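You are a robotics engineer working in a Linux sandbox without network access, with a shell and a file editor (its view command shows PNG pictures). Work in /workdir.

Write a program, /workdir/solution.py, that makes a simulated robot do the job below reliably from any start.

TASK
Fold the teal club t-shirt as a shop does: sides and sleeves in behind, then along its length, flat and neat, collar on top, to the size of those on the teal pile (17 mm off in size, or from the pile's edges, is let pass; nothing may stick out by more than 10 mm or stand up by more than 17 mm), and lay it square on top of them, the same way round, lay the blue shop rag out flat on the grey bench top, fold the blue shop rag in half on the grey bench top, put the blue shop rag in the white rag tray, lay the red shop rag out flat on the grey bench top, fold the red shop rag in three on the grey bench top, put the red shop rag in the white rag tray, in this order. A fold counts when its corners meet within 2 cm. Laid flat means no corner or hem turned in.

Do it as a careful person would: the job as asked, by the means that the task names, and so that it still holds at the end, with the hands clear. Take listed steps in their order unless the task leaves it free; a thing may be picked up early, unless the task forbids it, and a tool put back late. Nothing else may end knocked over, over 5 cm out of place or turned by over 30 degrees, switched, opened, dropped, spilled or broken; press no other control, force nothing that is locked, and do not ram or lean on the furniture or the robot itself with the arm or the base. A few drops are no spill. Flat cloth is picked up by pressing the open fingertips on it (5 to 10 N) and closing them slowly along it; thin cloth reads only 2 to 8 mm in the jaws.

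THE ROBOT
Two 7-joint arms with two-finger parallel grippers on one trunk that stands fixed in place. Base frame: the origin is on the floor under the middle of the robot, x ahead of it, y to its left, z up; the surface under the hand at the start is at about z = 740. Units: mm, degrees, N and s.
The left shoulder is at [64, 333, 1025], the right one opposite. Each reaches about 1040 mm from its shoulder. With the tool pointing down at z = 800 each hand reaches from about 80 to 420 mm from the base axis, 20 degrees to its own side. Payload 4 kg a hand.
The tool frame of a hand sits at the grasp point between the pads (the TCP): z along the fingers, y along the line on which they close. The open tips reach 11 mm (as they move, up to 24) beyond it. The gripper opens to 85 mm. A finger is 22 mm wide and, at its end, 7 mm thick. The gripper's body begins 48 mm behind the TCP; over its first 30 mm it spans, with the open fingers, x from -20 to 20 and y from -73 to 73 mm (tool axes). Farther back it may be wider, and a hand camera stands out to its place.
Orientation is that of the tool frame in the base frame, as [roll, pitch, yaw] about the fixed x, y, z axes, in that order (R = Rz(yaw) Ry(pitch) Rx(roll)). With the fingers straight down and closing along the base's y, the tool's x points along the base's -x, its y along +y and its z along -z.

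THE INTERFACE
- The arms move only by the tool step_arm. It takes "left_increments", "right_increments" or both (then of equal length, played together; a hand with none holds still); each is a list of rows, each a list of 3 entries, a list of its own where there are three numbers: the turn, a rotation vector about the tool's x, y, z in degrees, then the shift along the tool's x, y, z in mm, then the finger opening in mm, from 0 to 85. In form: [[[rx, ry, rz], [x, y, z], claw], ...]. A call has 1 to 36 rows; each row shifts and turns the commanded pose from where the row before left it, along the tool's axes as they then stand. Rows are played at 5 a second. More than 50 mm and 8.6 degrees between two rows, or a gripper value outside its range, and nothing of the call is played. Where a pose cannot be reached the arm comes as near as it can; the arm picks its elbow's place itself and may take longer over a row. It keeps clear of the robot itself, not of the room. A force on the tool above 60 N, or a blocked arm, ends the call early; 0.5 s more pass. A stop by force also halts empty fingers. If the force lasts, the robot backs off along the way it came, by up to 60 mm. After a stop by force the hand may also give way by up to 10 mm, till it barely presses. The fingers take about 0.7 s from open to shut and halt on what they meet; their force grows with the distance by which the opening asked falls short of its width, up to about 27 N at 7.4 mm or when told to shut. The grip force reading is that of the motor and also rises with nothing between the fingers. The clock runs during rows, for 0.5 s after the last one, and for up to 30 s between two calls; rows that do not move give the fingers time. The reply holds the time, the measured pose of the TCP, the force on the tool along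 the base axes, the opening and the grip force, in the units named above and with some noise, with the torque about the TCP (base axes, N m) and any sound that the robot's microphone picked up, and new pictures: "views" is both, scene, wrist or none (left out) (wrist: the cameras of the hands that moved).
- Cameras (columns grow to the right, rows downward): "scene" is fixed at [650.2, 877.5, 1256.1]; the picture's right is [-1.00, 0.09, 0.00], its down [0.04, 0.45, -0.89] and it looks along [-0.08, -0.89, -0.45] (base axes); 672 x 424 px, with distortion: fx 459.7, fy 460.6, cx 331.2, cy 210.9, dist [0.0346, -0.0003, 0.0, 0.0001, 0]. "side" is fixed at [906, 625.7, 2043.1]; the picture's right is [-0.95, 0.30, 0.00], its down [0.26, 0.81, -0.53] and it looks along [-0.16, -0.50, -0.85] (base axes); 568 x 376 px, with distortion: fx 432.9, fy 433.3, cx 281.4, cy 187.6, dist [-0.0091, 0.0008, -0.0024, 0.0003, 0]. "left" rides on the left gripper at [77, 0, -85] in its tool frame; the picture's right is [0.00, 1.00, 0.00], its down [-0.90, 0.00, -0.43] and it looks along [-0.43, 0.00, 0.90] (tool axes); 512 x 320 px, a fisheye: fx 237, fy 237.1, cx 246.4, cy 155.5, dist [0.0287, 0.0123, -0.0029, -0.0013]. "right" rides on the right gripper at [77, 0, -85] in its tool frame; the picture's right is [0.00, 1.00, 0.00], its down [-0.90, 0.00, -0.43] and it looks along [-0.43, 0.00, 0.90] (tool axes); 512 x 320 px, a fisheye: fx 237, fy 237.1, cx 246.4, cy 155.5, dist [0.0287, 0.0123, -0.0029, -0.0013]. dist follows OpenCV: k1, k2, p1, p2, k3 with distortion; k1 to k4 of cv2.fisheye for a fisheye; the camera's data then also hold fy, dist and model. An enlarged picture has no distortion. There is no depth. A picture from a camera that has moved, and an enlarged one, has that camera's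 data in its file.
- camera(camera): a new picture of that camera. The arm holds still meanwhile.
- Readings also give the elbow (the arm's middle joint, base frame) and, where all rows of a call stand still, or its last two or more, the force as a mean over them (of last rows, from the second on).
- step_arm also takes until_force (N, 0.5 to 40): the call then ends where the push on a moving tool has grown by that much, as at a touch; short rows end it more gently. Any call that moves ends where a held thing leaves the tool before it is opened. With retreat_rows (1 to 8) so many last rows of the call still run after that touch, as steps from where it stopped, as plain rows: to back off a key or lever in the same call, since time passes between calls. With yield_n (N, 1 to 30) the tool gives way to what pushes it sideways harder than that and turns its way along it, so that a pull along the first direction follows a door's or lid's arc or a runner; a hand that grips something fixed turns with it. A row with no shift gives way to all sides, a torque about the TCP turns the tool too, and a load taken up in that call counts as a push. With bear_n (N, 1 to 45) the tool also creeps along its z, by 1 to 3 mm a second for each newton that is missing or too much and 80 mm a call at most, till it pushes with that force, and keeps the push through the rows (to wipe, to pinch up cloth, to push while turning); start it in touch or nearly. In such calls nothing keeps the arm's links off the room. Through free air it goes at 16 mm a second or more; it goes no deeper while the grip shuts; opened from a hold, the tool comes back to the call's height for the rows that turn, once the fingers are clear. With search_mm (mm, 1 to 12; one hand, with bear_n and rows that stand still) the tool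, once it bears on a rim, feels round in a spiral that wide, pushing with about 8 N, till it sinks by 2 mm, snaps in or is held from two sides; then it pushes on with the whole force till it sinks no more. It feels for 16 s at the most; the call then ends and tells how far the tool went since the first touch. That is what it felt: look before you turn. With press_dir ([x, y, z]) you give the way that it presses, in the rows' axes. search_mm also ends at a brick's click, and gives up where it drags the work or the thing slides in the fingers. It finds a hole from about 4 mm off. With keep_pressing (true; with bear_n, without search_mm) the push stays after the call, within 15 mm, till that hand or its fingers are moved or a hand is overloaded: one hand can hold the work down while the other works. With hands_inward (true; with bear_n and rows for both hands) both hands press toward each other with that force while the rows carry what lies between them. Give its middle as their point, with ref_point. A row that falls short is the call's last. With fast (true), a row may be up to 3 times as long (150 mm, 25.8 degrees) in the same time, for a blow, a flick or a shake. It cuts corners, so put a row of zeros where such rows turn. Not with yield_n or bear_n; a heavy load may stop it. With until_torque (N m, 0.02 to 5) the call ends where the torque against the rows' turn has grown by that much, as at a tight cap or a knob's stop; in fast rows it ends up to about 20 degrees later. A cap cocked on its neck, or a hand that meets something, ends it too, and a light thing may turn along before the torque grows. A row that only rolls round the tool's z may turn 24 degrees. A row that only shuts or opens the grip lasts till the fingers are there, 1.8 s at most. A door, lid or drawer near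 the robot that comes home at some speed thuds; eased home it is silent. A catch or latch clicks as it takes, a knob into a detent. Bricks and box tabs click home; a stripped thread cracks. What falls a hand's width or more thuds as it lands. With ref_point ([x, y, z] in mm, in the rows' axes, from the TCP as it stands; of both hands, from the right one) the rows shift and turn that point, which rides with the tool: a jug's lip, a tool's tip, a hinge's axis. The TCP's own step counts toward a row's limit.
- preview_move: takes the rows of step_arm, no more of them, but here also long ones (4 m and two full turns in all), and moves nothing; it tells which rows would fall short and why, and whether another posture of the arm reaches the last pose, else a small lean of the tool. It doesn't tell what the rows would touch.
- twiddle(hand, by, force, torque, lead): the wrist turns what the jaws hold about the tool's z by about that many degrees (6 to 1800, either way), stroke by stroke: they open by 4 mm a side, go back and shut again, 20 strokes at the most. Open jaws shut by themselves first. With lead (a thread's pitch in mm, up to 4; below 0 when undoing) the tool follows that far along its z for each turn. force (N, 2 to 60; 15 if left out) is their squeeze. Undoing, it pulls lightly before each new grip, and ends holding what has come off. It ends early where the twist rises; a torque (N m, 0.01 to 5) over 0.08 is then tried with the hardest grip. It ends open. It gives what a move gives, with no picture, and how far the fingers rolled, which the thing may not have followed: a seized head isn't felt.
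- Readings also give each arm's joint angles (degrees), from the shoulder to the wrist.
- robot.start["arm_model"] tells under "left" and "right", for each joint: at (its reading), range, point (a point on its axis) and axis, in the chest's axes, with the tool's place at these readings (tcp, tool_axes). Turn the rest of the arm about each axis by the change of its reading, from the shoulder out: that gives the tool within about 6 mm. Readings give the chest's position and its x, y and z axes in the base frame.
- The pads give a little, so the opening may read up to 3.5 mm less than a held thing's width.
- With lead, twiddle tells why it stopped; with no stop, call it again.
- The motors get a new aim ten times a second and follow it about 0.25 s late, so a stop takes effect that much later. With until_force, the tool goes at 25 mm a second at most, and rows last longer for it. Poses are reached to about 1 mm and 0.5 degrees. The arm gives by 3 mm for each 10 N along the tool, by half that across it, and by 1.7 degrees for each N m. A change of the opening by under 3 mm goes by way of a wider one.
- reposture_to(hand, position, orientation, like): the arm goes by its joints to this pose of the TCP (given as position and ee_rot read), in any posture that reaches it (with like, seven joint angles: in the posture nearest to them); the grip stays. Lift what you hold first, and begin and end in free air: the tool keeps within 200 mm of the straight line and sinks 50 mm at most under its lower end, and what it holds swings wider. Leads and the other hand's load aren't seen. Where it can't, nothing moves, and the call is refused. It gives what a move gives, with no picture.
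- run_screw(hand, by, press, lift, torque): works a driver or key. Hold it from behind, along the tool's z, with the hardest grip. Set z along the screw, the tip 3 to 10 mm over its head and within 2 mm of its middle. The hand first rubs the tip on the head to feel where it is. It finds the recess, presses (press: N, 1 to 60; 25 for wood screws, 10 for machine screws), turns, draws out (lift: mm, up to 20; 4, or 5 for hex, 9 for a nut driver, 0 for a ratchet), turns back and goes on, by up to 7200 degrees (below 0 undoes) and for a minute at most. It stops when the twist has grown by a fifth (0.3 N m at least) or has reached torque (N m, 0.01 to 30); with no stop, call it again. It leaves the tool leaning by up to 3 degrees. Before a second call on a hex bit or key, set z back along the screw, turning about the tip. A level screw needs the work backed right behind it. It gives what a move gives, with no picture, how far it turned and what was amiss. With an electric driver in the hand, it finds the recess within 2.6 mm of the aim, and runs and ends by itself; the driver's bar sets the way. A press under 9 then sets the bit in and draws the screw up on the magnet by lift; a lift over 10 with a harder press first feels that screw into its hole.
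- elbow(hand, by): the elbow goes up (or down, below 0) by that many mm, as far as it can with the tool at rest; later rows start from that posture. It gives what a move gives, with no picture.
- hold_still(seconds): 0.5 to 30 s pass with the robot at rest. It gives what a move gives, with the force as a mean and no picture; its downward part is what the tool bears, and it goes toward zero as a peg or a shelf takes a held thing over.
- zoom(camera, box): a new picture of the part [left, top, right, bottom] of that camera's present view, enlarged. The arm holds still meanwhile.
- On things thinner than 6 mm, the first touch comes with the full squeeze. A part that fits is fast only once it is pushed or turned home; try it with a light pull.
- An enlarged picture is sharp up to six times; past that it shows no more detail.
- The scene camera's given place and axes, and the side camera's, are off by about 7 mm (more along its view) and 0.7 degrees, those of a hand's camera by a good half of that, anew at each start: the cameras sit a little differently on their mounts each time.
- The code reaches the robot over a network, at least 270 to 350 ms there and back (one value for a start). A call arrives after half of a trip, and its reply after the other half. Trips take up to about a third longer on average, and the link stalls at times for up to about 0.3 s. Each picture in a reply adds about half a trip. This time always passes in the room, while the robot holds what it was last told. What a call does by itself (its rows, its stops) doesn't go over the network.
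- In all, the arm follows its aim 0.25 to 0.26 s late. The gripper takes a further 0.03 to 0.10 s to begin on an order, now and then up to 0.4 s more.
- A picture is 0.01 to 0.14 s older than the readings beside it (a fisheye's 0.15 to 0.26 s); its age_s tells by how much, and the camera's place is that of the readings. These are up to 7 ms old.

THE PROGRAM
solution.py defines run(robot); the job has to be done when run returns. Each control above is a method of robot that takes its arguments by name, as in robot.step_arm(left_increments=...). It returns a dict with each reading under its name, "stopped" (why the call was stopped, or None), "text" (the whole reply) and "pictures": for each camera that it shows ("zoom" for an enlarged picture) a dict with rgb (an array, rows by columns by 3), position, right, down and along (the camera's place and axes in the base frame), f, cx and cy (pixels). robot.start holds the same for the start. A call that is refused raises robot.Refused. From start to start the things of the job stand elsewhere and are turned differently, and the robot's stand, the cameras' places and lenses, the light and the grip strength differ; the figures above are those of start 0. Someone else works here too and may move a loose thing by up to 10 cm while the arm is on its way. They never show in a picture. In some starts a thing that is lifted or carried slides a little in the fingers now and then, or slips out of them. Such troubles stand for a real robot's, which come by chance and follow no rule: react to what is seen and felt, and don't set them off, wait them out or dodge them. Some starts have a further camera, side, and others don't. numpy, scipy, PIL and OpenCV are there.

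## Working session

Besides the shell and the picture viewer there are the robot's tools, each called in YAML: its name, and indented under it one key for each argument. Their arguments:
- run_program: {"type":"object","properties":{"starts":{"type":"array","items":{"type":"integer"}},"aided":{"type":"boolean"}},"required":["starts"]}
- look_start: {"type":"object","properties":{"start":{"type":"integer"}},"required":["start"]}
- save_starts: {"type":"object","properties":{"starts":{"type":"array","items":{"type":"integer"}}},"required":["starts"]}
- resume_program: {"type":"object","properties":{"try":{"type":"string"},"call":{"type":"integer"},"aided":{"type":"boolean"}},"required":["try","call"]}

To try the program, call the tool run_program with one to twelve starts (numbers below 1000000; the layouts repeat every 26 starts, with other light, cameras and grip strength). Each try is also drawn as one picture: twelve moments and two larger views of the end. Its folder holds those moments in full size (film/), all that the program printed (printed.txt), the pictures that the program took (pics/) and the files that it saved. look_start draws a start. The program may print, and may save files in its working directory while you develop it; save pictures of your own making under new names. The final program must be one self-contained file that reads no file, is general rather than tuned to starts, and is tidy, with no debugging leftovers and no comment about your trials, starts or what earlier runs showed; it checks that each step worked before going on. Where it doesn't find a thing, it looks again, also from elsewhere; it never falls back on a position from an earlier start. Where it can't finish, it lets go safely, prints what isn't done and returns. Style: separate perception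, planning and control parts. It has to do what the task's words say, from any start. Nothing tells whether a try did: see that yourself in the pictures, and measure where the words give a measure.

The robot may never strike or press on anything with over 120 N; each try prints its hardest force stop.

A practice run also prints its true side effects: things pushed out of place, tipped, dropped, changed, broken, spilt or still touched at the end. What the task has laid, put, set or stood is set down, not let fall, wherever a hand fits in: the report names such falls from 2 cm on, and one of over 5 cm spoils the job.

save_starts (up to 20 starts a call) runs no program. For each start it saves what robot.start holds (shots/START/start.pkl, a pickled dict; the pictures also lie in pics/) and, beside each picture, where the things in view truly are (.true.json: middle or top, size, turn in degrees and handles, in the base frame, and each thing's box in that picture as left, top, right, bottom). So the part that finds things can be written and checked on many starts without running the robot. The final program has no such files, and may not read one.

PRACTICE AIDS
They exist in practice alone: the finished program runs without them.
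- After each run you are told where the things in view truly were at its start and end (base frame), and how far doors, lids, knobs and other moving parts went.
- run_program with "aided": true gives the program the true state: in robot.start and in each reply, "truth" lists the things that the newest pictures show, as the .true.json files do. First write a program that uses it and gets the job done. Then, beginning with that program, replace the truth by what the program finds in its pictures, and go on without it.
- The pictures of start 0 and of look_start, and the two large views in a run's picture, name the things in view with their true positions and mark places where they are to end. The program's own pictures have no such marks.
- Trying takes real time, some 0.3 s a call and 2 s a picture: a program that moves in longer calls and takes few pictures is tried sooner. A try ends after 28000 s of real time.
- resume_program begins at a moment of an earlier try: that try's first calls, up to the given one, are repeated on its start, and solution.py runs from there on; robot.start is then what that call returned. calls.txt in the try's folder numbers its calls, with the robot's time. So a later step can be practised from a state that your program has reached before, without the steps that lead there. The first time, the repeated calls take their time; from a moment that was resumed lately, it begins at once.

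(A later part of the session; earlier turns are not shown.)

View /workdir/out/c.png

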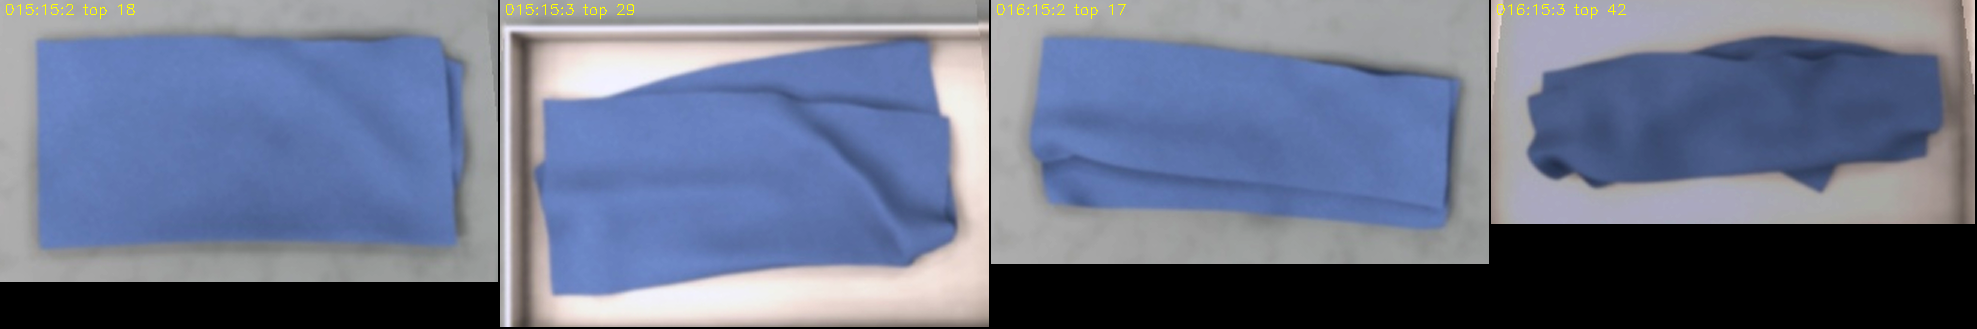

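```bash
cd /workdir; ls; wc -l src/*.py exp/*.py tools/*; cat src/a_head.py src/g_plan.py
```

```text
exp
log.txt
old
out
pics
runs
shots
solution.py
src
start0
tools
    54 src/a_head.py
   208 src/b_kin.py
   174 src/d_cam.py
     2 src/dev_starts.py
   158 src/e_see.py
   177 src/f_fit.py
   261 src/g_plan.py
   288 src/h_ctl.py
   129 src/i_eyes.py
   121 src/j_moves.py
   164 src/k_job.py
    86 src/z_dev.py
    19 exp/e1.py
    49 exp/e10.py
    18 exp/e11.py
    26 exp/e12.py
    26 exp/e13.py
    21 exp/e2.py
    32 exp/e3.py
    47 exp/e4.py
    42 exp/e5.py
    31 exp/e6.py
    24 exp/e7.py
    20 exp/e8.py
    49 exp/e9.py
    22 exp/rg.py
     2 tools/b.sh
    16 tools/crop.py
     6 tools/dd.py
    13 tools/grid.py
     7 tools/load.py
     4 tools/m.sh
    93 tools/mock.py
    12 tools/mont.py
    19 tools/overview.py
    10 tools/sheet.py
    14 tools/t_cal.py
    23 tools/t_col.py
    17 tools/t_fit.py
    24 tools/t_lay.py
    20 tools/t_map.py
    12 tools/t_pink.py
    17 tools/t_red.py
    29 tools/t_things.py
  2586 total
import copy
import itertools
import math
import time

import cv2
import numpy as np
from scipy import ndimage
from scipy.optimize import least_squares, minimize
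from scipy.spatial.transform import Rotation

HANDS = ("left", "right")
OTHER = {"left": "right", "right": "left"}
SIDE = {"left": 1.0, "right": -1.0}
BENCH = 740.0
TRAY_SIZE = (330.0, 200.0)
TRAY_RIM = BENCH + 28
PILE_SIZE = (217.0, 179.0)
PILE_TOP = BENCH + 40
CLOTHS = {"teal": "teal t-shirt", "blue": "blue rag", "red": "red rag"}


class Trouble(Exception):
    """A step could not be carried out."""


class NoWay(Trouble):
    """The arms cannot make a move; nothing was done."""


def unit(v):
    v = np.asarray(v, float)
    return v / max(np.linalg.norm(v), 1e-9)


def length(v):
    return float(np.linalg.norm(v))


def heading(v):
    return math.degrees(math.atan2(v[1], v[0]))


def direction(degrees):
    return np.array([math.cos(math.radians(degrees)), math.sin(math.radians(degrees))])


def left_of(v):
    return np.array([-v[1], v[0]])


def wrap(degrees, period=360.0):
    return (degrees + period / 2) % period - period / 2



# ======================================================================================
# Planning
# ======================================================================================

class Room:
    """What the arms and the cloths have to keep clear of."""

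    NEAR, FAR, STAND_TOP = 200.0, 990.0, 900.0

    def __init__(self):
        self.right, self.left = -490.0, 500.0
        self.pile = self.tray = None
        self.cloths = {}

    def arm_gap(self, balls):
        """How far rows of balls keep from the walls, the robot's stand, the bench and what stands on it."""
        x, y, z = np.moveaxis(balls, -1, 0)
        under = z - BALL_RADII * (np.arange(len(BALL_RADII)) < len(BALL_RADII) - 1)
        gaps = [y - BALL_RADII - self.right - 12, self.FAR - x - BALL_RADII, under[..., :-1] - BENCH - 4,
                np.maximum(x - self.NEAR + 15, z - self.STAND_TOP) - BALL_RADII]
        if self.pile:
            gaps.append(np.maximum(self.pile.distance(balls[..., :2]) - BALL_RADII - 12, under - PILE_TOP - 3))
        if self.tray:
            off_rim = np.abs((np.abs(self.tray.local(balls[..., :2])) - self.tray.size / 2 + 2).max(-1))
            gaps.append(np.maximum(off_rim - BALL_RADII, under - TRAY_RIM - 6))
        return min(gap.min() for gap in gaps)

    def space(self, cloth):
        """A function that tells how far places lie from the bench's edges and from the other things."""
        grid = Grid((100, -760), (1100, 860), 8.0)
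        places = grid.places()
        x, y = np.moveaxis(places, -1, 0)
        free = (x > self.NEAR) & (x < self.FAR) & (y > self.right) & (y < self.left)
        for box in (self.pile, self.tray):
            free &= box.distance(places) > 0
        for other, shape in self.cloths.items():
            if other != cloth:
                free &= shape.inside(places) < 0
        field = grid.cell * (ndimage.distance_transform_edt(free) - ndimage.distance_transform_edt(~free))
        return lambda spots: grid.read(field, spots)

    def placings(self, cloth, footprint, bearings, bother):
        """Places and bearings for a footprint (points along and across the bearing); the best first.

        bother(places, bearing) adds what else speaks against them.
        """
        space = self.space(cloth)
        places = Grid((220, -500), (900, 700), 20.0).places().reshape(-1, 2)
        found = []
        for bearing in bearings:
            crowding = np.maximum(28 - space(places[:, None] + rotated(footprint, bearing)), 0)
            costs = 4 * crowding.max(1) + 8 * crowding.mean(1) + bother(places, bearing)
            found += [(costs[i], bearing, places[i]) for i in np.argsort(costs)[:40]]
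        given = []
        for cost, bearing, place in sorted(found, key=lambda entry: entry[0]):
            if not any(abs(wrap(bearing - b)) < 20 and length(place - p) < 50 for b, p in given):
                given.append((bearing, place))
                yield place, bearing


class Grip:
    """Where and how to pinch cloth.

    The fingers come down round spot and close along the line closing, or up to play degrees off it.
    The hand slides meanwhile, so that one finger may stay put. spare is the cloth beyond the pinch.
    """

    def __init__(self, spot, outward, closing, opening, spare, play=30, slide=(0.0, 0.0), floor=BENCH):
        self.spot, self.outward, self.closing = np.asarray(spot, float), unit(outward), heading(closing)
        self.opening, self.spare, self.play, self.floor = opening, spare, play, floor
        self.slide = np.asarray(slide, float)
        self.held = self.spot + self.slide
        self.edge = self.held + self.outward * spare

    @classmethod
    def across(cls, edge, outward, opening=None, depth=None, **options):
        """Rolls an edge up against the outer finger; such a pinch can turn the cloth over."""
        opening, depth = opening or V['w'], depth or V['depth']
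        grip = cls(edge - unit(outward) * (depth - opening / 2), outward, outward, opening, depth - V['slip'], **options)
        grip.edge = np.asarray(edge, float)
        return grip

    @classmethod
    def along(cls, edge, outward, toward, **options):
        """Pleats an edge; the finger on the side toward stays put."""
        line = left_of(unit(outward))
        slide = line * np.sign(line @ toward) * V['pw'] / 2
        return cls(edge - unit(outward) * V['inset'], outward, line, V['pw'], V['inset'], 15, slide, **options)

    @classmethod
    def behind(cls, tip, outward, **options):
        """Pleats the cloth just behind a tip, which stays as it is."""
        return cls(tip - unit(outward) * V['tin'], outward, left_of(outward), V['tw'], V['tin'], **options)


class Stop:
    """A moment of a move: where the fingertips are, and by how much the cloth has turned since the pinch."""

    def __init__(self, places, heights, turn=0.0, pace=45.0, lean=None):
        self.places = np.reshape(places, (-1, 2))
        self.heights = np.broadcast_to(heights, len(self.places))
        self.turn, self.pace, self.lean = turn, pace, lean


class Hold:
    """One hand's way of taking a grip and carrying it."""

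    HOVER = 9.0

    def __init__(self, hand, arm, grip, index, yaw, tilt, lean):
        self.hand, self.arm, self.grip, self.index, self.lean = hand, arm, grip, index, lean
        height = grip.floor + self.HOVER + 11 * abs(math.sin(math.radians(tilt)))
        self.pinch = tool_at((*grip.spot, height), yaw, tilt * direction(yaw), fingertips(grip.opening))
        self.traced, self.postures, self.posture = {}, {}, None

    def pose(self, stop):
        place, yaw = stop.places[self.index], self.pinch[3] + stop.turn
        lean = self.lean if stop.lean is None else self.lean + stop.lean[self.index]
        pose = self.arm.posed((*place, stop.heights[self.index]), yaw, lean, fingertips())
        return shifted(pose, up=np.abs(tool_axes(pose)[2, :2]) @ (11, 8))

    def way(self, stops):
        return [shifted(self.pinch, self.grip.slide, 12)] + [self.pose(stop) for stop in stops]

    def balls(self, room, stops, counts, swivel):
        """The arm's balls along the move, or None if it can't be made."""
        if swivel not in self.traced:
            self.traced[swivel] = None
            joints = self.postures[swivel] = self.arm.natural(self.pinch, swivel)
            if joints is not None and room.arm_gap(self.arm.balls(joints)) > 0:
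                keys = [self.pinch] + self.way(stops)
                poses = [a + (b - a) * k / n for a, b, n in zip(keys, keys[1:], counts) for k in range(1, n + 1)]
                traced = self.arm.trace(joints, poses)
                if traced and room.arm_gap(traced[1]) > 0:
                    self.traced[swivel] = traced[1]
        return self.traced[swivel]


def hold_choices(hand, arm, grip, index, stops):
    """The ways in which a hand may take a grip, each with a cost and the elbow's swivel."""
    choices = []
    for off in (0, grip.play, -grip.play):
        for yaw in arm.yaws(grip.spot, grip.closing + off - 90):
            twist = max(abs(yaw + stop.turn - arm.mid_yaw(stop.places[index])) for stop in stops)
            for tilt in (0, 15, -15, 30, -30, 45, -45):
                leans = [np.zeros(2), np.array([0, -25 * SIDE[hand]]), np.array([0, -45 * SIDE[hand]])]
                for k, lean in enumerate(leans + [tilt * direction(yaw)] * (abs(tilt) > 20)):
                    hold = Hold(hand, arm, grip, index, yaw, tilt, lean)
                    if twist < 185 and 250 < arm.upright(hold.pinch)[4] < arm.upper + arm.fore - 14:
                        cost = 18 * bool(off) + 0.5 * abs(tilt) + 0.5 * length(lean) + 0.25 * max(twist - 90, 0)
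                        choices += [(cost + 0.6 * abs(swivel), hold, swivel) for swivel in (0, 45, -45)]
    return sorted(choices, key=lambda choice: choice[0])


def plan_holds(arms, room, grips, stops, effort=60):
    """The holds with which the hands can take these grips through these stops, or None."""
    tips = [np.array([(*grip.edge, grip.floor) for grip in grips])] * 2
    tips += [np.column_stack([stop.places, stop.heights]) for stop in stops]
    turns = np.abs(np.diff([0, 0] + [stop.turn for stop in stops]))
    counts = [1 + int(max(np.linalg.norm(b - a, axis=1).max() / 70, turn / 20))
              for a, b, turn in zip(tips, tips[1:], turns)]
    teams = []
    for hands in itertools.permutations(HANDS, len(grips)):
        stretch = sum(max(max(length(t[i] - arms[h].shoulder) for t in tips) - 650, 0) for i, h in enumerate(hands))
        choices = [hold_choices(h, arms[h], grips[i], i, stops) for i, h in enumerate(hands)]
        crossed = max(max(SIDE[hands[0]] * (t[-1, 1] - t[0, 1]) for t in tips), 0)
        if stretch < 620 and crossed < 130:
            teams += [(0.1 * stretch + 0.2 * crossed + sum(c[0] for c in team), team)
                      for team in itertools.product(*(c[:110] for c in choices))]
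    for _, team in sorted(teams, key=lambda entry: entry[0]):
        balls = []
        for _, hold, swivel in team:
            effort -= swivel not in hold.traced
            balls.append(hold.balls(room, stops, counts, swivel))
            if balls[-1] is None:
                break
        else:
            if len(team) == 1 or arms_apart(*balls) > 0:
                for _, hold, swivel in team:
                    hold.posture = hold.postures[swivel]
                return [hold for _, hold, _ in team]
        if effort < 0:
            break
    return None


def hang_stops(grips, centre, hang, above, turn):
    """Stops that lift held cloth till it hangs free and bring the grips above these places."""
    spots = np.array([grip.held for grip in grips])
    middle, goal = spots.mean(0), above.mean(0)
    start = middle + np.clip(0.6 * (centre - middle), -120, 120)
    start += (np.clip(start, (380, -250), (640, 330)) - start) * 0.6
    stops = [Stop(spots, grips[0].floor + 45), Stop(spots - middle + start, BENCH + hang + 40)]
    steps = 1 + int(abs(turn) / 40)
    for k in range(1, steps + 1):
        share = k / steps
        apart = rotated(spots - middle, share * turn) * (1 - share) + rotated(above - goal, (share - 1) * turn) * share
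        stops.append(Stop(start + (goal - start) * share + apart, BENCH + hang + 40 - 20 * share, share * turn))
    return stops


def lay_stops(ends, bearing, run, floor, turn):
    """Stops that draw hanging cloth out on a surface, toward a bearing, till the grips are at the ends."""
    way = direction(bearing)
    lean = np.tile(-V['lean'] * way, (len(ends), 1))
    last = min(70.0, 0.3 * run)
    return [Stop(ends - last * way, floor + 0.45 * last, turn, lean=lean),
            Stop(ends, floor + V['low'], turn, pace=25, lean=lean)]


def fold_stops(grips, goals, floor):
    """Stops that turn the held flap over, so that the edge at each grip comes to lie at its goal."""
    held = np.array([grip.edge - grip.outward * grip.spare for grip in grips])
    inward = unit(np.mean(goals, axis=0) - held.mean(0))
    runs = np.array([goal - inward * grip.spare for grip, goal in zip(grips, goals)]) - held
    flaps = np.linalg.norm(runs, axis=1) / 2
    lean = np.tile(-V['flean'] * inward, (len(grips), 1))
    arc = V['arc']
    return [Stop(held + along * runs, floor + V['low'] + up * flaps, pace=25, lean=share * lean) for along, up, share in arc]


def transfer_stops(grips, packet, goal, flip, floor):
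    """Stops that lift a folded cloth by the edge that its box's axis points to, and lay it into the box goal.

    That edge ends up where the axis of goal points to; with flip, the other face comes up.
    """
    turn = wrap(heading(goal.axis) - heading(packet.axis) + 180 * flip)
    held = np.array([grip.edge - grip.outward * grip.spare for grip in grips])
    middle = held.mean(0)
    ahead = packet.local(middle)[0]
    hang = ahead + packet.size[0] / 2
    high = max(floor, PILE_TOP) + hang + 40
    start, end = middle - 0.8 * hang * packet.axis, goal.at(ahead, 0)
    above = end - goal.axis * (hang + V['drag3'])
    stops = [Stop(held - back * hang * packet.axis, grips[0].floor + 10 + up * hang, pace=25)
             for back, up in ((0.15, 0.3), (0.5, 0.72), (0.8, 1.05))]
    for share in np.linspace(0, 1, 2 + int(abs(turn) / 30)):
        stops.append(Stop(start + (above - start) * share + rotated(held - middle, share * turn), high, share * turn, pace=25))
    apart = rotated(held - middle, turn)
    lean = np.tile(-V['tlean'] * goal.axis, (len(grips), 1))
    stops.append(Stop(above + apart, floor + hang + 14, turn, pace=8))
    stops += [Stop(end + apart - goal.axis * (back * hang + drag * V['drag3']), floor + V['tlow'] + up * hang, turn, pace=15,
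                   lean=share * lean)
              for back, drag, up, share in ((0.85, 1, 0.9, 0), (0.55, 0.6, 0.66, 0.5), (0.2, 0.2, 0.3, 1), (0, 0, 0, 1))]
    return stops


def camera_poses(arms, sample, outline):
    """Hands and poses from which a hand's camera sees most of an outline; the best first."""
    middle = (outline.min(0) + outline.max(0)) / 2
    found = []
    for hand, height, ahead, turn in itertools.product(HANDS, (400, 490, 580), (-70, -20, 30, 80), (0, 90)):
        yaw = 180 - turn * SIDE[hand]
        place = np.clip(middle + ahead * direction(yaw + 180), (330, -380), (760, 640))
        pose = arms[hand].posed((*place, BENCH + height), yaw, -10 * direction(yaw), CAMERA_ON_TOOL)
        seen = sample.from_pose(pose).sees(outline, BENCH).mean()
        found.append((600 * (1 - seen) + 0.12 * height + 0.15 * length(place - middle) + 0.25 * turn
                      + 0.5 * length(pose[4:]) + 0.1 * max(-SIDE[hand] * place[1], -60), hand, pose))
    return [(hand, pose) for _, hand, pose in sorted(found, key=lambda entry: entry[0])]
```

```bash
cd /workdir; cat src/h_ctl.py src/i_eyes.py
```

```text
# ======================================================================================
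# Control
# ======================================================================================

class Slip(Trouble):
    """The fingers did not get the cloth, or lost it."""


class Body:
    """Moves the arms along poses, after checking the way against the joints and the room."""

    CALL_ROWS = 36
    CLEAR = BENCH + 150

    def __init__(self, robot, room):
        self.robot, self.room = robot, room
        chest = np.array(robot.start["chest position"], float)
        self.arms = {h: Arm(robot.start["arm_model"][h], chest) for h in HANDS}
        self.reply = dict(robot.start)
        self.opening = {h: min(85.0, self.width(h)) for h in HANDS}

    def note(self, reply):
        self.reply.update(reply)
        return reply

    def joints(self, hand):
        return np.array(self.reply[hand + "_joint angles"], float)

    def pose(self, hand):
        return self.arms[hand].pose_of(np.array(self.reply[hand + "_position"], float),
                                       self.reply[hand + "_ee_rot"], self.joints(hand))

    def tip(self, hand):
        pose = self.pose(hand)
        return pose[:3] + tool_axes(pose) @ fingertips(self.width(hand))

    def width(self, hand):
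        return float(self.reply[hand + "_width"])

    def picture(self, hand):
        return self.note(self.robot.camera(camera=hand))["pictures"][hand]

    def enlarged(self, hand, box):
        return self.note(self.robot.zoom(camera=hand, box=[int(v) for v in box]))["pictures"]["zoom"]

    def passable(self, ways):
        """Whether these ways can be gone; an arm that is too near to something may not come nearer."""
        now = {h: self.arms[h].balls(self.joints(h))[None] for h in HANDS}
        balls = dict(now)
        for hand, rows in in_step({h: self.pose(h) for h in ways}, ways, 55).items():
            traced = self.arms[hand].trace(self.joints(hand), rows)
            if traced is None or self.room.arm_gap(traced[1]) < min(0, self.room.arm_gap(now[hand])) - 4:
                return False
            balls[hand] = traced[1]
        return arms_apart(*balls.values()) > min(0, arms_apart(*now.values())) - 4

    def swing_gap(self, steps):
        """The least gap that is left when the arms go by their joints, one after the other, to these postures."""
        joints, gaps = {h: self.joints(h) for h in HANDS}, [0.0]
        for hand, _, posture in steps:
            balls, other = self.arms[hand].sweep(joints[hand], posture), self.arms[OTHER[hand]].balls(joints[OTHER[hand]])
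            gaps += [self.room.arm_gap(balls) - min(0, self.room.arm_gap(balls[0])), balls[:, -1, 2].min() - BENCH - 85,
                     arms_apart(balls, other) - min(0, arms_apart(balls[0], other))]
            joints[hand] = posture
        return min(gaps)

    def swing(self, targets):
        """Brings the arms by their joints to poses and postures, if need be by way of their resting places."""
        rests = {h: (h, self.rest(h), self.posture(h, self.rest(h))) for h in HANDS}
        ends = {h: (h, *targets[h]) for h in HANDS}
        plans = [[rests[h] for h in first] + [ends[h] for h in order]
                 for count in range(3) for first in itertools.permutations(HANDS, count) for order in (HANDS, HANDS[::-1])]
        for steps in plans:
            if self.swing_gap(steps) < -6:
                continue
            try:
                for hand, pose, posture in steps:
                    if np.abs(posture - self.joints(hand)).max() > 3:
                        angles = Rotation.from_matrix(tool_axes(pose)).as_euler("xyz", degrees=True)
                        self.note(self.robot.reposture_to(hand=hand, position=pose[:3].tolist(),
                                                          orientation=angles.tolist(), like=posture.tolist()))
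            except self.robot.Refused:
                continue
            if all(length(self.pose(h)[:3] - targets[h][0][:3]) < 20 for h in HANDS):
                return True
        return False

    def posture(self, hand, pose):
        """Joint angles for a pose that keep the arm clear of the room."""
        arm = self.arms[hand]
        for swivel in (0, 35, -35, 70, -70):
            joints = arm.natural(pose, swivel)
            if joints is not None and self.room.arm_gap(arm.balls(joints)) > 0:
                return joints
        raise NoWay("the arm finds no posture there")

    def play(self, rows, openings=None, **options):
        """Plays rows of poses; openings gives a hand one opening, or one for each row. Tells why it stopped early."""
        count = len(next(iter(rows.values())))
        claws = {h: np.broadcast_to((openings or {}).get(h, self.opening[h]), count) for h in rows}
        for first in range(0, count, self.CALL_ROWS):
            calls = {}
            for h in rows:
                last, steps = self.pose(h) if first == 0 else rows[h][first - 1], []
                for pose, claw in list(zip(rows[h], claws[h]))[first:first + self.CALL_ROWS]:
                    axes = tool_axes(last)
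                    turn = np.degrees(turn_vector(axes.T @ tool_axes(pose)))
                    steps.append([turn.round(3).tolist(), (axes.T @ (pose[:3] - last[:3])).round(3).tolist(),
                                  round(float(claw), 2)])
                    last = pose
                calls[h + "_increments"] = steps
                self.opening[h] = steps[-1][2]
            stopped = self.note(self.robot.step_arm(**calls, **options))["stopped"]
            if stopped:
                return stopped
        return None

    def follow(self, ways, pace=45.0, openings=None, **options):
        """Goes through the poses on straight lines."""
        return self.play(in_step({h: self.pose(h) for h in ways}, ways, pace), openings, **options)

    def go(self, ways, pace=45.0, openings=None):
        """Follows ways, and checks that their end was reached."""
        stopped = self.follow(ways, pace, openings)
        if stopped or any(length(self.pose(h)[:3] - ways[h][-1][:3]) > 12 for h in ways):
            raise Trouble(stopped or "an arm fell short")

    def above(self, hand, pose):
        """A pose over this one, clear of everything on the bench."""
        return pose if pose[2] >= self.CLEAR else self.arms[hand].posed((*pose[:2], self.CLEAR), pose[3], pose[4:])

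    def aside(self, hand, pose, by):
        """A pose drawn back toward the hand's resting place."""
        way = self.rest(hand)[:2] - pose[:2]
        return shifted(pose, unit(way) * min(by, length(way)))

    def rest(self, hand, yaw=None):
        """The hand's resting place, turned as nearly to a yaw as is easy."""
        place = (390.0, max(SIDE[hand] * 400.0, self.room.right + 150), 1080.0)
        middle = self.arms[hand].mid_yaw(place)
        return self.arms[hand].posed(place, middle if yaw is None else np.clip(yaw, middle - 90, middle + 90))

    def travel(self, goals, openings, then=None, postures=None):
        """Brings the empty hands to goals, in postures from which they can go on through then.

        postures are known to allow that. A hand without a goal goes out of the way.
        """
        goals = {h: goals[h] if h in goals else self.rest(h, self.pose(h)[3]) for h in HANDS}
        highs = {h: self.above(h, goals[h]) for h in HANDS}
        rises = {h: [self.above(h, self.pose(h))] for h in HANDS}
        steps = len(next(iter(then.values()))) if then else 0
        onward = {h: [goals[h]] + (then or {}).get(h, [goals[h]] * steps) for h in HANDS}
        if self.passable({h: rises[h] + [highs[h]] + onward[h] for h in HANDS}):
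            self.go({h: rises[h] + [highs[h], goals[h]] for h in HANDS}, openings=openings)
            return
        if any(self.pose(h)[2] < self.CLEAR - 5 for h in HANDS):
            self.follow(rises)
            parting = {h: [self.aside(h, self.pose(h), 130)] for h in HANDS}
            if arms_apart(*(self.arms[h].balls(self.joints(h)) for h in HANDS)) < 60 and self.passable(parting):
                self.follow(parting)
        wanted = {h: (postures or {}).get(h) for h in HANDS}
        for spreads in sorted(itertools.product((0, 130, 260, 390), repeat=2), key=sum):
            targets, balls = {}, []
            for hand, spread in zip(HANDS, spreads):
                known, start = wanted[hand], goals[hand]
                if known is None:
                    known, start = self.posture(hand, highs[hand]), highs[hand]
                wait = self.aside(hand, highs[hand], spread)
                traced = self.arms[hand].trace(known, [*np.linspace(start, highs[hand], 4), *np.linspace(highs[hand], wait, 6)])
                if traced and self.room.arm_gap(traced[1]) > -6:
                    targets[hand] = wait, traced[0]
                    balls.append(traced[1])
            if len(targets) == 2 and arms_apart(*balls) > -8 and self.swing(targets):
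                self.go({h: [highs[h], goals[h]] for h in HANDS}, openings=openings)
                return
        raise NoWay("the hands cannot get there")


class Fingers:
    """Pinches cloth, carries it and lets it go."""

    PRESS = 7.0
    EMPTY = 0.6

    def __init__(self, body):
        self.body = body

    @staticmethod
    def ways(holds, stops):
        return {hold.hand: [hold.pose(stop) for stop in stops] for hold in holds}

    def pinch(self, holds, stops):
        """Takes the grips, in postures that allow the stops to come."""
        body = self.body
        body.travel({hold.hand: hold.pinch for hold in holds}, {hold.hand: hold.grip.opening for hold in holds},
                    {hold.hand: hold.way(stops) for hold in holds}, {hold.hand: hold.posture for hold in holds})
        hook('hover', holds)
        shares, sink = np.array([1, 1, 1, 1, 0.8, 0.6, 0.4, 0.2, 0, 0]), 5.0
        for _ in range(3):
            rows, openings = {}, {}
            for hold in holds:
                pose, width = body.pose(hold.hand), min(hold.grip.opening, body.width(hold.hand))
                slide = hold.grip.slide * width / hold.grip.opening
                rows[hold.hand] = [shifted(pose, (1 - share) * slide + (0.3 * (k % 2), 0), -sink * min(k + 1, 2) / 2)
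                                   for k, share in enumerate(shares)]
                openings[hold.hand] = shares * width
            if not body.play(rows, openings, bear_n=V['press']):
                break
            shares, sink = shares[-8:], 0.0
        hook('pinched', holds)
        self.check(holds)

    def check(self, holds):
        if any(self.body.width(hold.hand) < self.EMPTY for hold in holds):
            raise Slip("the fingers are empty")

    def carry(self, holds, stops, first=False):
        body = self.body
        ways, paces = self.ways(holds, stops), [stop.pace for stop in stops]
        if first:
            ways, paces = {h: [shifted(body.pose(h), up=16)] + way for h, way in ways.items()}, [16] + paces
        try:
            if V['film']:
                for k, pace in enumerate(paces):
                    body.go({h: [way[k]] for h, way in ways.items()}, pace)
                    hook('film', holds)
            else:
                body.go(ways, paces)
        finally:
            self.check(holds)

    def stretch(self, holds, most):
        """Draws the hands apart till the cloth is taut, and tells how far apart they then are."""
        body = self.body
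        a, b = (body.tip(hold.hand)[:2] for hold in holds)
        apart = unit(a - b) * max(most - length(a - b), 10) / 2
        body.follow({hold.hand: [shifted(body.pose(hold.hand), sign * apart)] for hold, sign in zip(holds, (1, -1))},
                    pace=5, until_force=V['taut'])
        self.check(holds)
        a, b = (body.tip(hold.hand)[:2] for hold in holds)
        return length(a - b)

    def let_go(self, holds, outward):
        """Opens the fingers and strokes the edge of the cloth outward as they leave it."""
        body = self.body
        hook('laid', holds)
        rows, openings = {}, {}
        for hold, way in zip(holds, outward):
            pose = body.pose(hold.hand)
            path = [(0, 0)] * 2 + [(V['wipe'] * k / 3, V['rise'] * k / 3) for k in (1, 2, 3)] * (V['wipe'] > 0)
            path += [(V['wipe'], V['rise'] + 15), (V['wipe'], V['rise'] + 55)]
            rows[hold.hand] = [shifted(pose, out * way, up) for out, up in path]
            openings[hold.hand] = V['wrel']
        body.play(rows, openings)
        hook('released', holds)

    def spread(self, holds, stop):
        """Sets the fingers down and opens them as they closed, which draws the pleats flat."""
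        body = self.body
        hook('laid', holds)
        shares = np.array([0, 0, 0, 0.2, 0.4, 0.6, 0.8, 1, 1])
        rows, openings = {}, {}
        for hold in holds:
            pose, slide = body.pose(hold.hand), rotated(hold.grip.slide, stop.turn)
            rows[hold.hand] = [shifted(pose, (0.3 * (k % 2), 0) - V['more'] * share * slide, -2) for k, share in enumerate(shares)]
            openings[hold.hand] = shares * hold.grip.opening * V['more']
        if body.play(rows, openings, bear_n=V['upress']):
            body.play({h: [way[-1]] * 3 for h, way in rows.items()}, {h: widths[-1] for h, widths in openings.items()})
        body.follow({h: [shifted(body.pose(h), up=45)] for h in rows})
        hook('released', holds)

    def put_down(self):
        """Lowers whatever the hands still hold to the bench and opens them."""
        body = self.body
        for hand in HANDS:
            if body.opening[hand] < 1 and body.width(hand) > self.EMPTY:
                tip = body.tip(hand)
                room = body.room
                floor = PILE_TOP if min(box.distance(tip[:2]) for box in (room.pile, room.tray)) < 70 else BENCH
                if tip[2] > floor + 45:
                    way = {hand: [body.arms[hand].posed((*tip[:2], floor + 35), body.pose(hand)[3], point=fingertips())]}
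                    if body.passable(way):
                        body.follow(way)
        shut = [h for h in HANDS if body.opening[h] < 1]
        if shut:
            body.play({h: [shifted(body.pose(h), up=up) for up in (0, 0, 15, 45)] for h in shut}, dict.fromkeys(shut, 34))


class Eyes:
    """Takes the hands' cameras to where they are needed and keeps the room up to date."""

    WHOLE = Grid((170, -760), (1010, 860), 3.0)
    SEARCH = [Box(centre, (1, 0), (380, 520)).outline()
              for centre in itertools.product((430, 760), (0, 400, -350))]

    def __init__(self, body):
        self.body, self.room = body, body.room
        self.mounts, self.colours, self.sample = {}, {}, None

    def view(self, hand, picture):
        return View(picture, self.mounts[hand], self.colours[hand])

    def survey(self):
        """Looks over the bench, calibrates the cameras and finds everything."""
        body, room, shots = self.body, self.room, []
        for x, ys, height, turn in ((480, (460, -330), 540, 0), (620, (290, -290), 480, 80), (660, (200, -200), 270, -50)):
            yaws = {h: 180 - turn * SIDE[h] for h in HANDS}
            body.travel({h: body.arms[h].posed((x, y, BENCH + height), yaws[h], -10 * direction(yaws[h]), CAMERA_ON_TOOL)
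                         for h, y in zip(HANDS, ys)}, dict.fromkeys(HANDS, 85))
            shots += [(h, body.picture(h)) for h in HANDS]
            room.right = bench_end(Sight(self.WHOLE, BENCH, [View(shots[1][1], bench_colour=bench_colour(View(shots[1][1])))]), -1) + 15
        self.mounts = calibrate(shots)
        self.colours = {h: bench_colour(View(picture)) for h, picture in shots[2:4]}
        views = [self.view(*shot) for shot in shots]
        self.sample = views[0]
        room.left = bench_end(Sight(self.WHOLE, BENCH, views[:1]), 1)
        room.right = bench_end(Sight(self.WHOLE, BENCH, views[1:2]), -1)
        self.note_pile(views[0])
        self.note_tray(views[1])
        if not room.pile:
            self.search("pile", self.note_pile)
        if not room.tray:
            self.search("tray", self.note_tray)
        sight = Sight(self.WHOLE, BENCH + 3, views[:4])
        for cloth in CLOTHS:
            mask = self.patch(sight, cloth)
            if mask is not None:
                room.cloths[cloth] = Shape(sight, mask)

    def glance(self, outline):
        """A view of as much of an outline as can be seen at once, and the hand that has it."""
        for hand, pose in camera_poses(self.body.arms, self.sample, outline)[:6]:
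            try:
                self.body.travel({hand: pose}, dict.fromkeys(HANDS, 85))
            except Trouble:
                continue
            return hand, self.view(hand, self.body.picture(hand))
        raise Trouble("no camera can be brought there")

    def closer(self, hand, view, outline, z):
        """An enlarged view of an outline."""
        spots = view.project(outline, z)
        size = np.array(view.rgb.shape[1::-1]) - 1
        box = [*np.clip(spots.min(0) - 10, 0, size - 40), *np.clip(spots.max(0) + 10, 40, size)]
        return self.view(hand, self.body.enlarged(hand, box))

    def search(self, name, note, first=()):
        for outline in [*first, *self.SEARCH]:
            hand, view = self.glance(outline)
            if note(view):
                return hand, view
        raise Trouble(f"the {name} is not to be found")

    def note_pile(self, view):
        known = self.room.pile
        found = find_pile(Sight(self.WHOLE, PILE_TOP, [view]), known.centre if known else None)
        if found and view.sees(found.outline(5), PILE_TOP).all() and np.abs(found.size - PILE_SIZE).max() < 22:
            self.room.pile = found
            return True
        return False

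    def note_tray(self, view):
        wall = view.meet(view.rays((400.0, self.room.right), BENCH), TRAY_RIM)[1]
        found = find_tray(Sight(self.WHOLE, TRAY_RIM, [view]), wall)
        if found and view.sees(found.outline(), TRAY_RIM).sum() >= 3:
            self.room.tray = found
            return True
        return False

    def pile(self):
        hand, view = self.search("pile", self.note_pile, [self.room.pile.outline(50)] * 2)
        box = self.room.pile
        close = self.closer(hand, view, box.outline(20), PILE_TOP)
        self.room.pile = find_pile(Sight(Grid.around(box.outline(), 40, 1.0), PILE_TOP, [view, close])) or box
        return self.room.pile

    def tray(self):
        self.search("tray", self.note_tray, [self.room.tray.outline(30)] * 2)
        return self.room.tray

    def patch(self, sight, cloth, with_pile=False):
        places = sight.grid.places()
        without = (places[..., 1] > self.room.left + 60) | (places[..., 1] < self.room.right - 30)
        if cloth == "teal" and not with_pile:
            without |= sight.taken_by(self.room.pile, PILE_TOP)
        found = sight.cloths(cloth, 4000, without)
        return found[0] if found else None

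    def look(self, cloth, expected=None, z=BENCH + 3, with_pile=False):
        """The shape of a cloth, from as many views as it takes to see all of it."""
        if expected is None and cloth in self.room.cloths:
            expected = self.room.cloths[cloth].rim
        areas = list(self.SEARCH) if expected is None else [Box.around(expected, (1, 0)).outline(25), *self.SEARCH]
        views, outline = [], None
        for _ in range(len(areas) + 2):
            if outline is None and not areas:
                break
            hand, view = self.glance(areas.pop(0) if outline is None else outline)
            views.append(view)
            sight = Sight(self.WHOLE, z, views)
            mask = self.patch(sight, cloth, with_pile)
            if mask is None:
                continue
            cut, points = sight.cut_off(mask), sight.grid.points(mask)
            if len(cut) and len(views) < 4:
                outline = Box.around(cut, (1, 0)).outline(70)
                continue
            views.append(self.closer(hand, view, points, z))
            sight = Sight(Grid.around(points, 70, 1.0), z, views)
            mask = self.patch(sight, cloth, with_pile)
            if mask is not None:
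                self.room.cloths[cloth] = Shape(sight, mask)
                hook('look', cloth, self.room.cloths[cloth], views)
                return self.room.cloths[cloth]
        raise Trouble(f"the {CLOTHS[cloth]} is not to be found")
```

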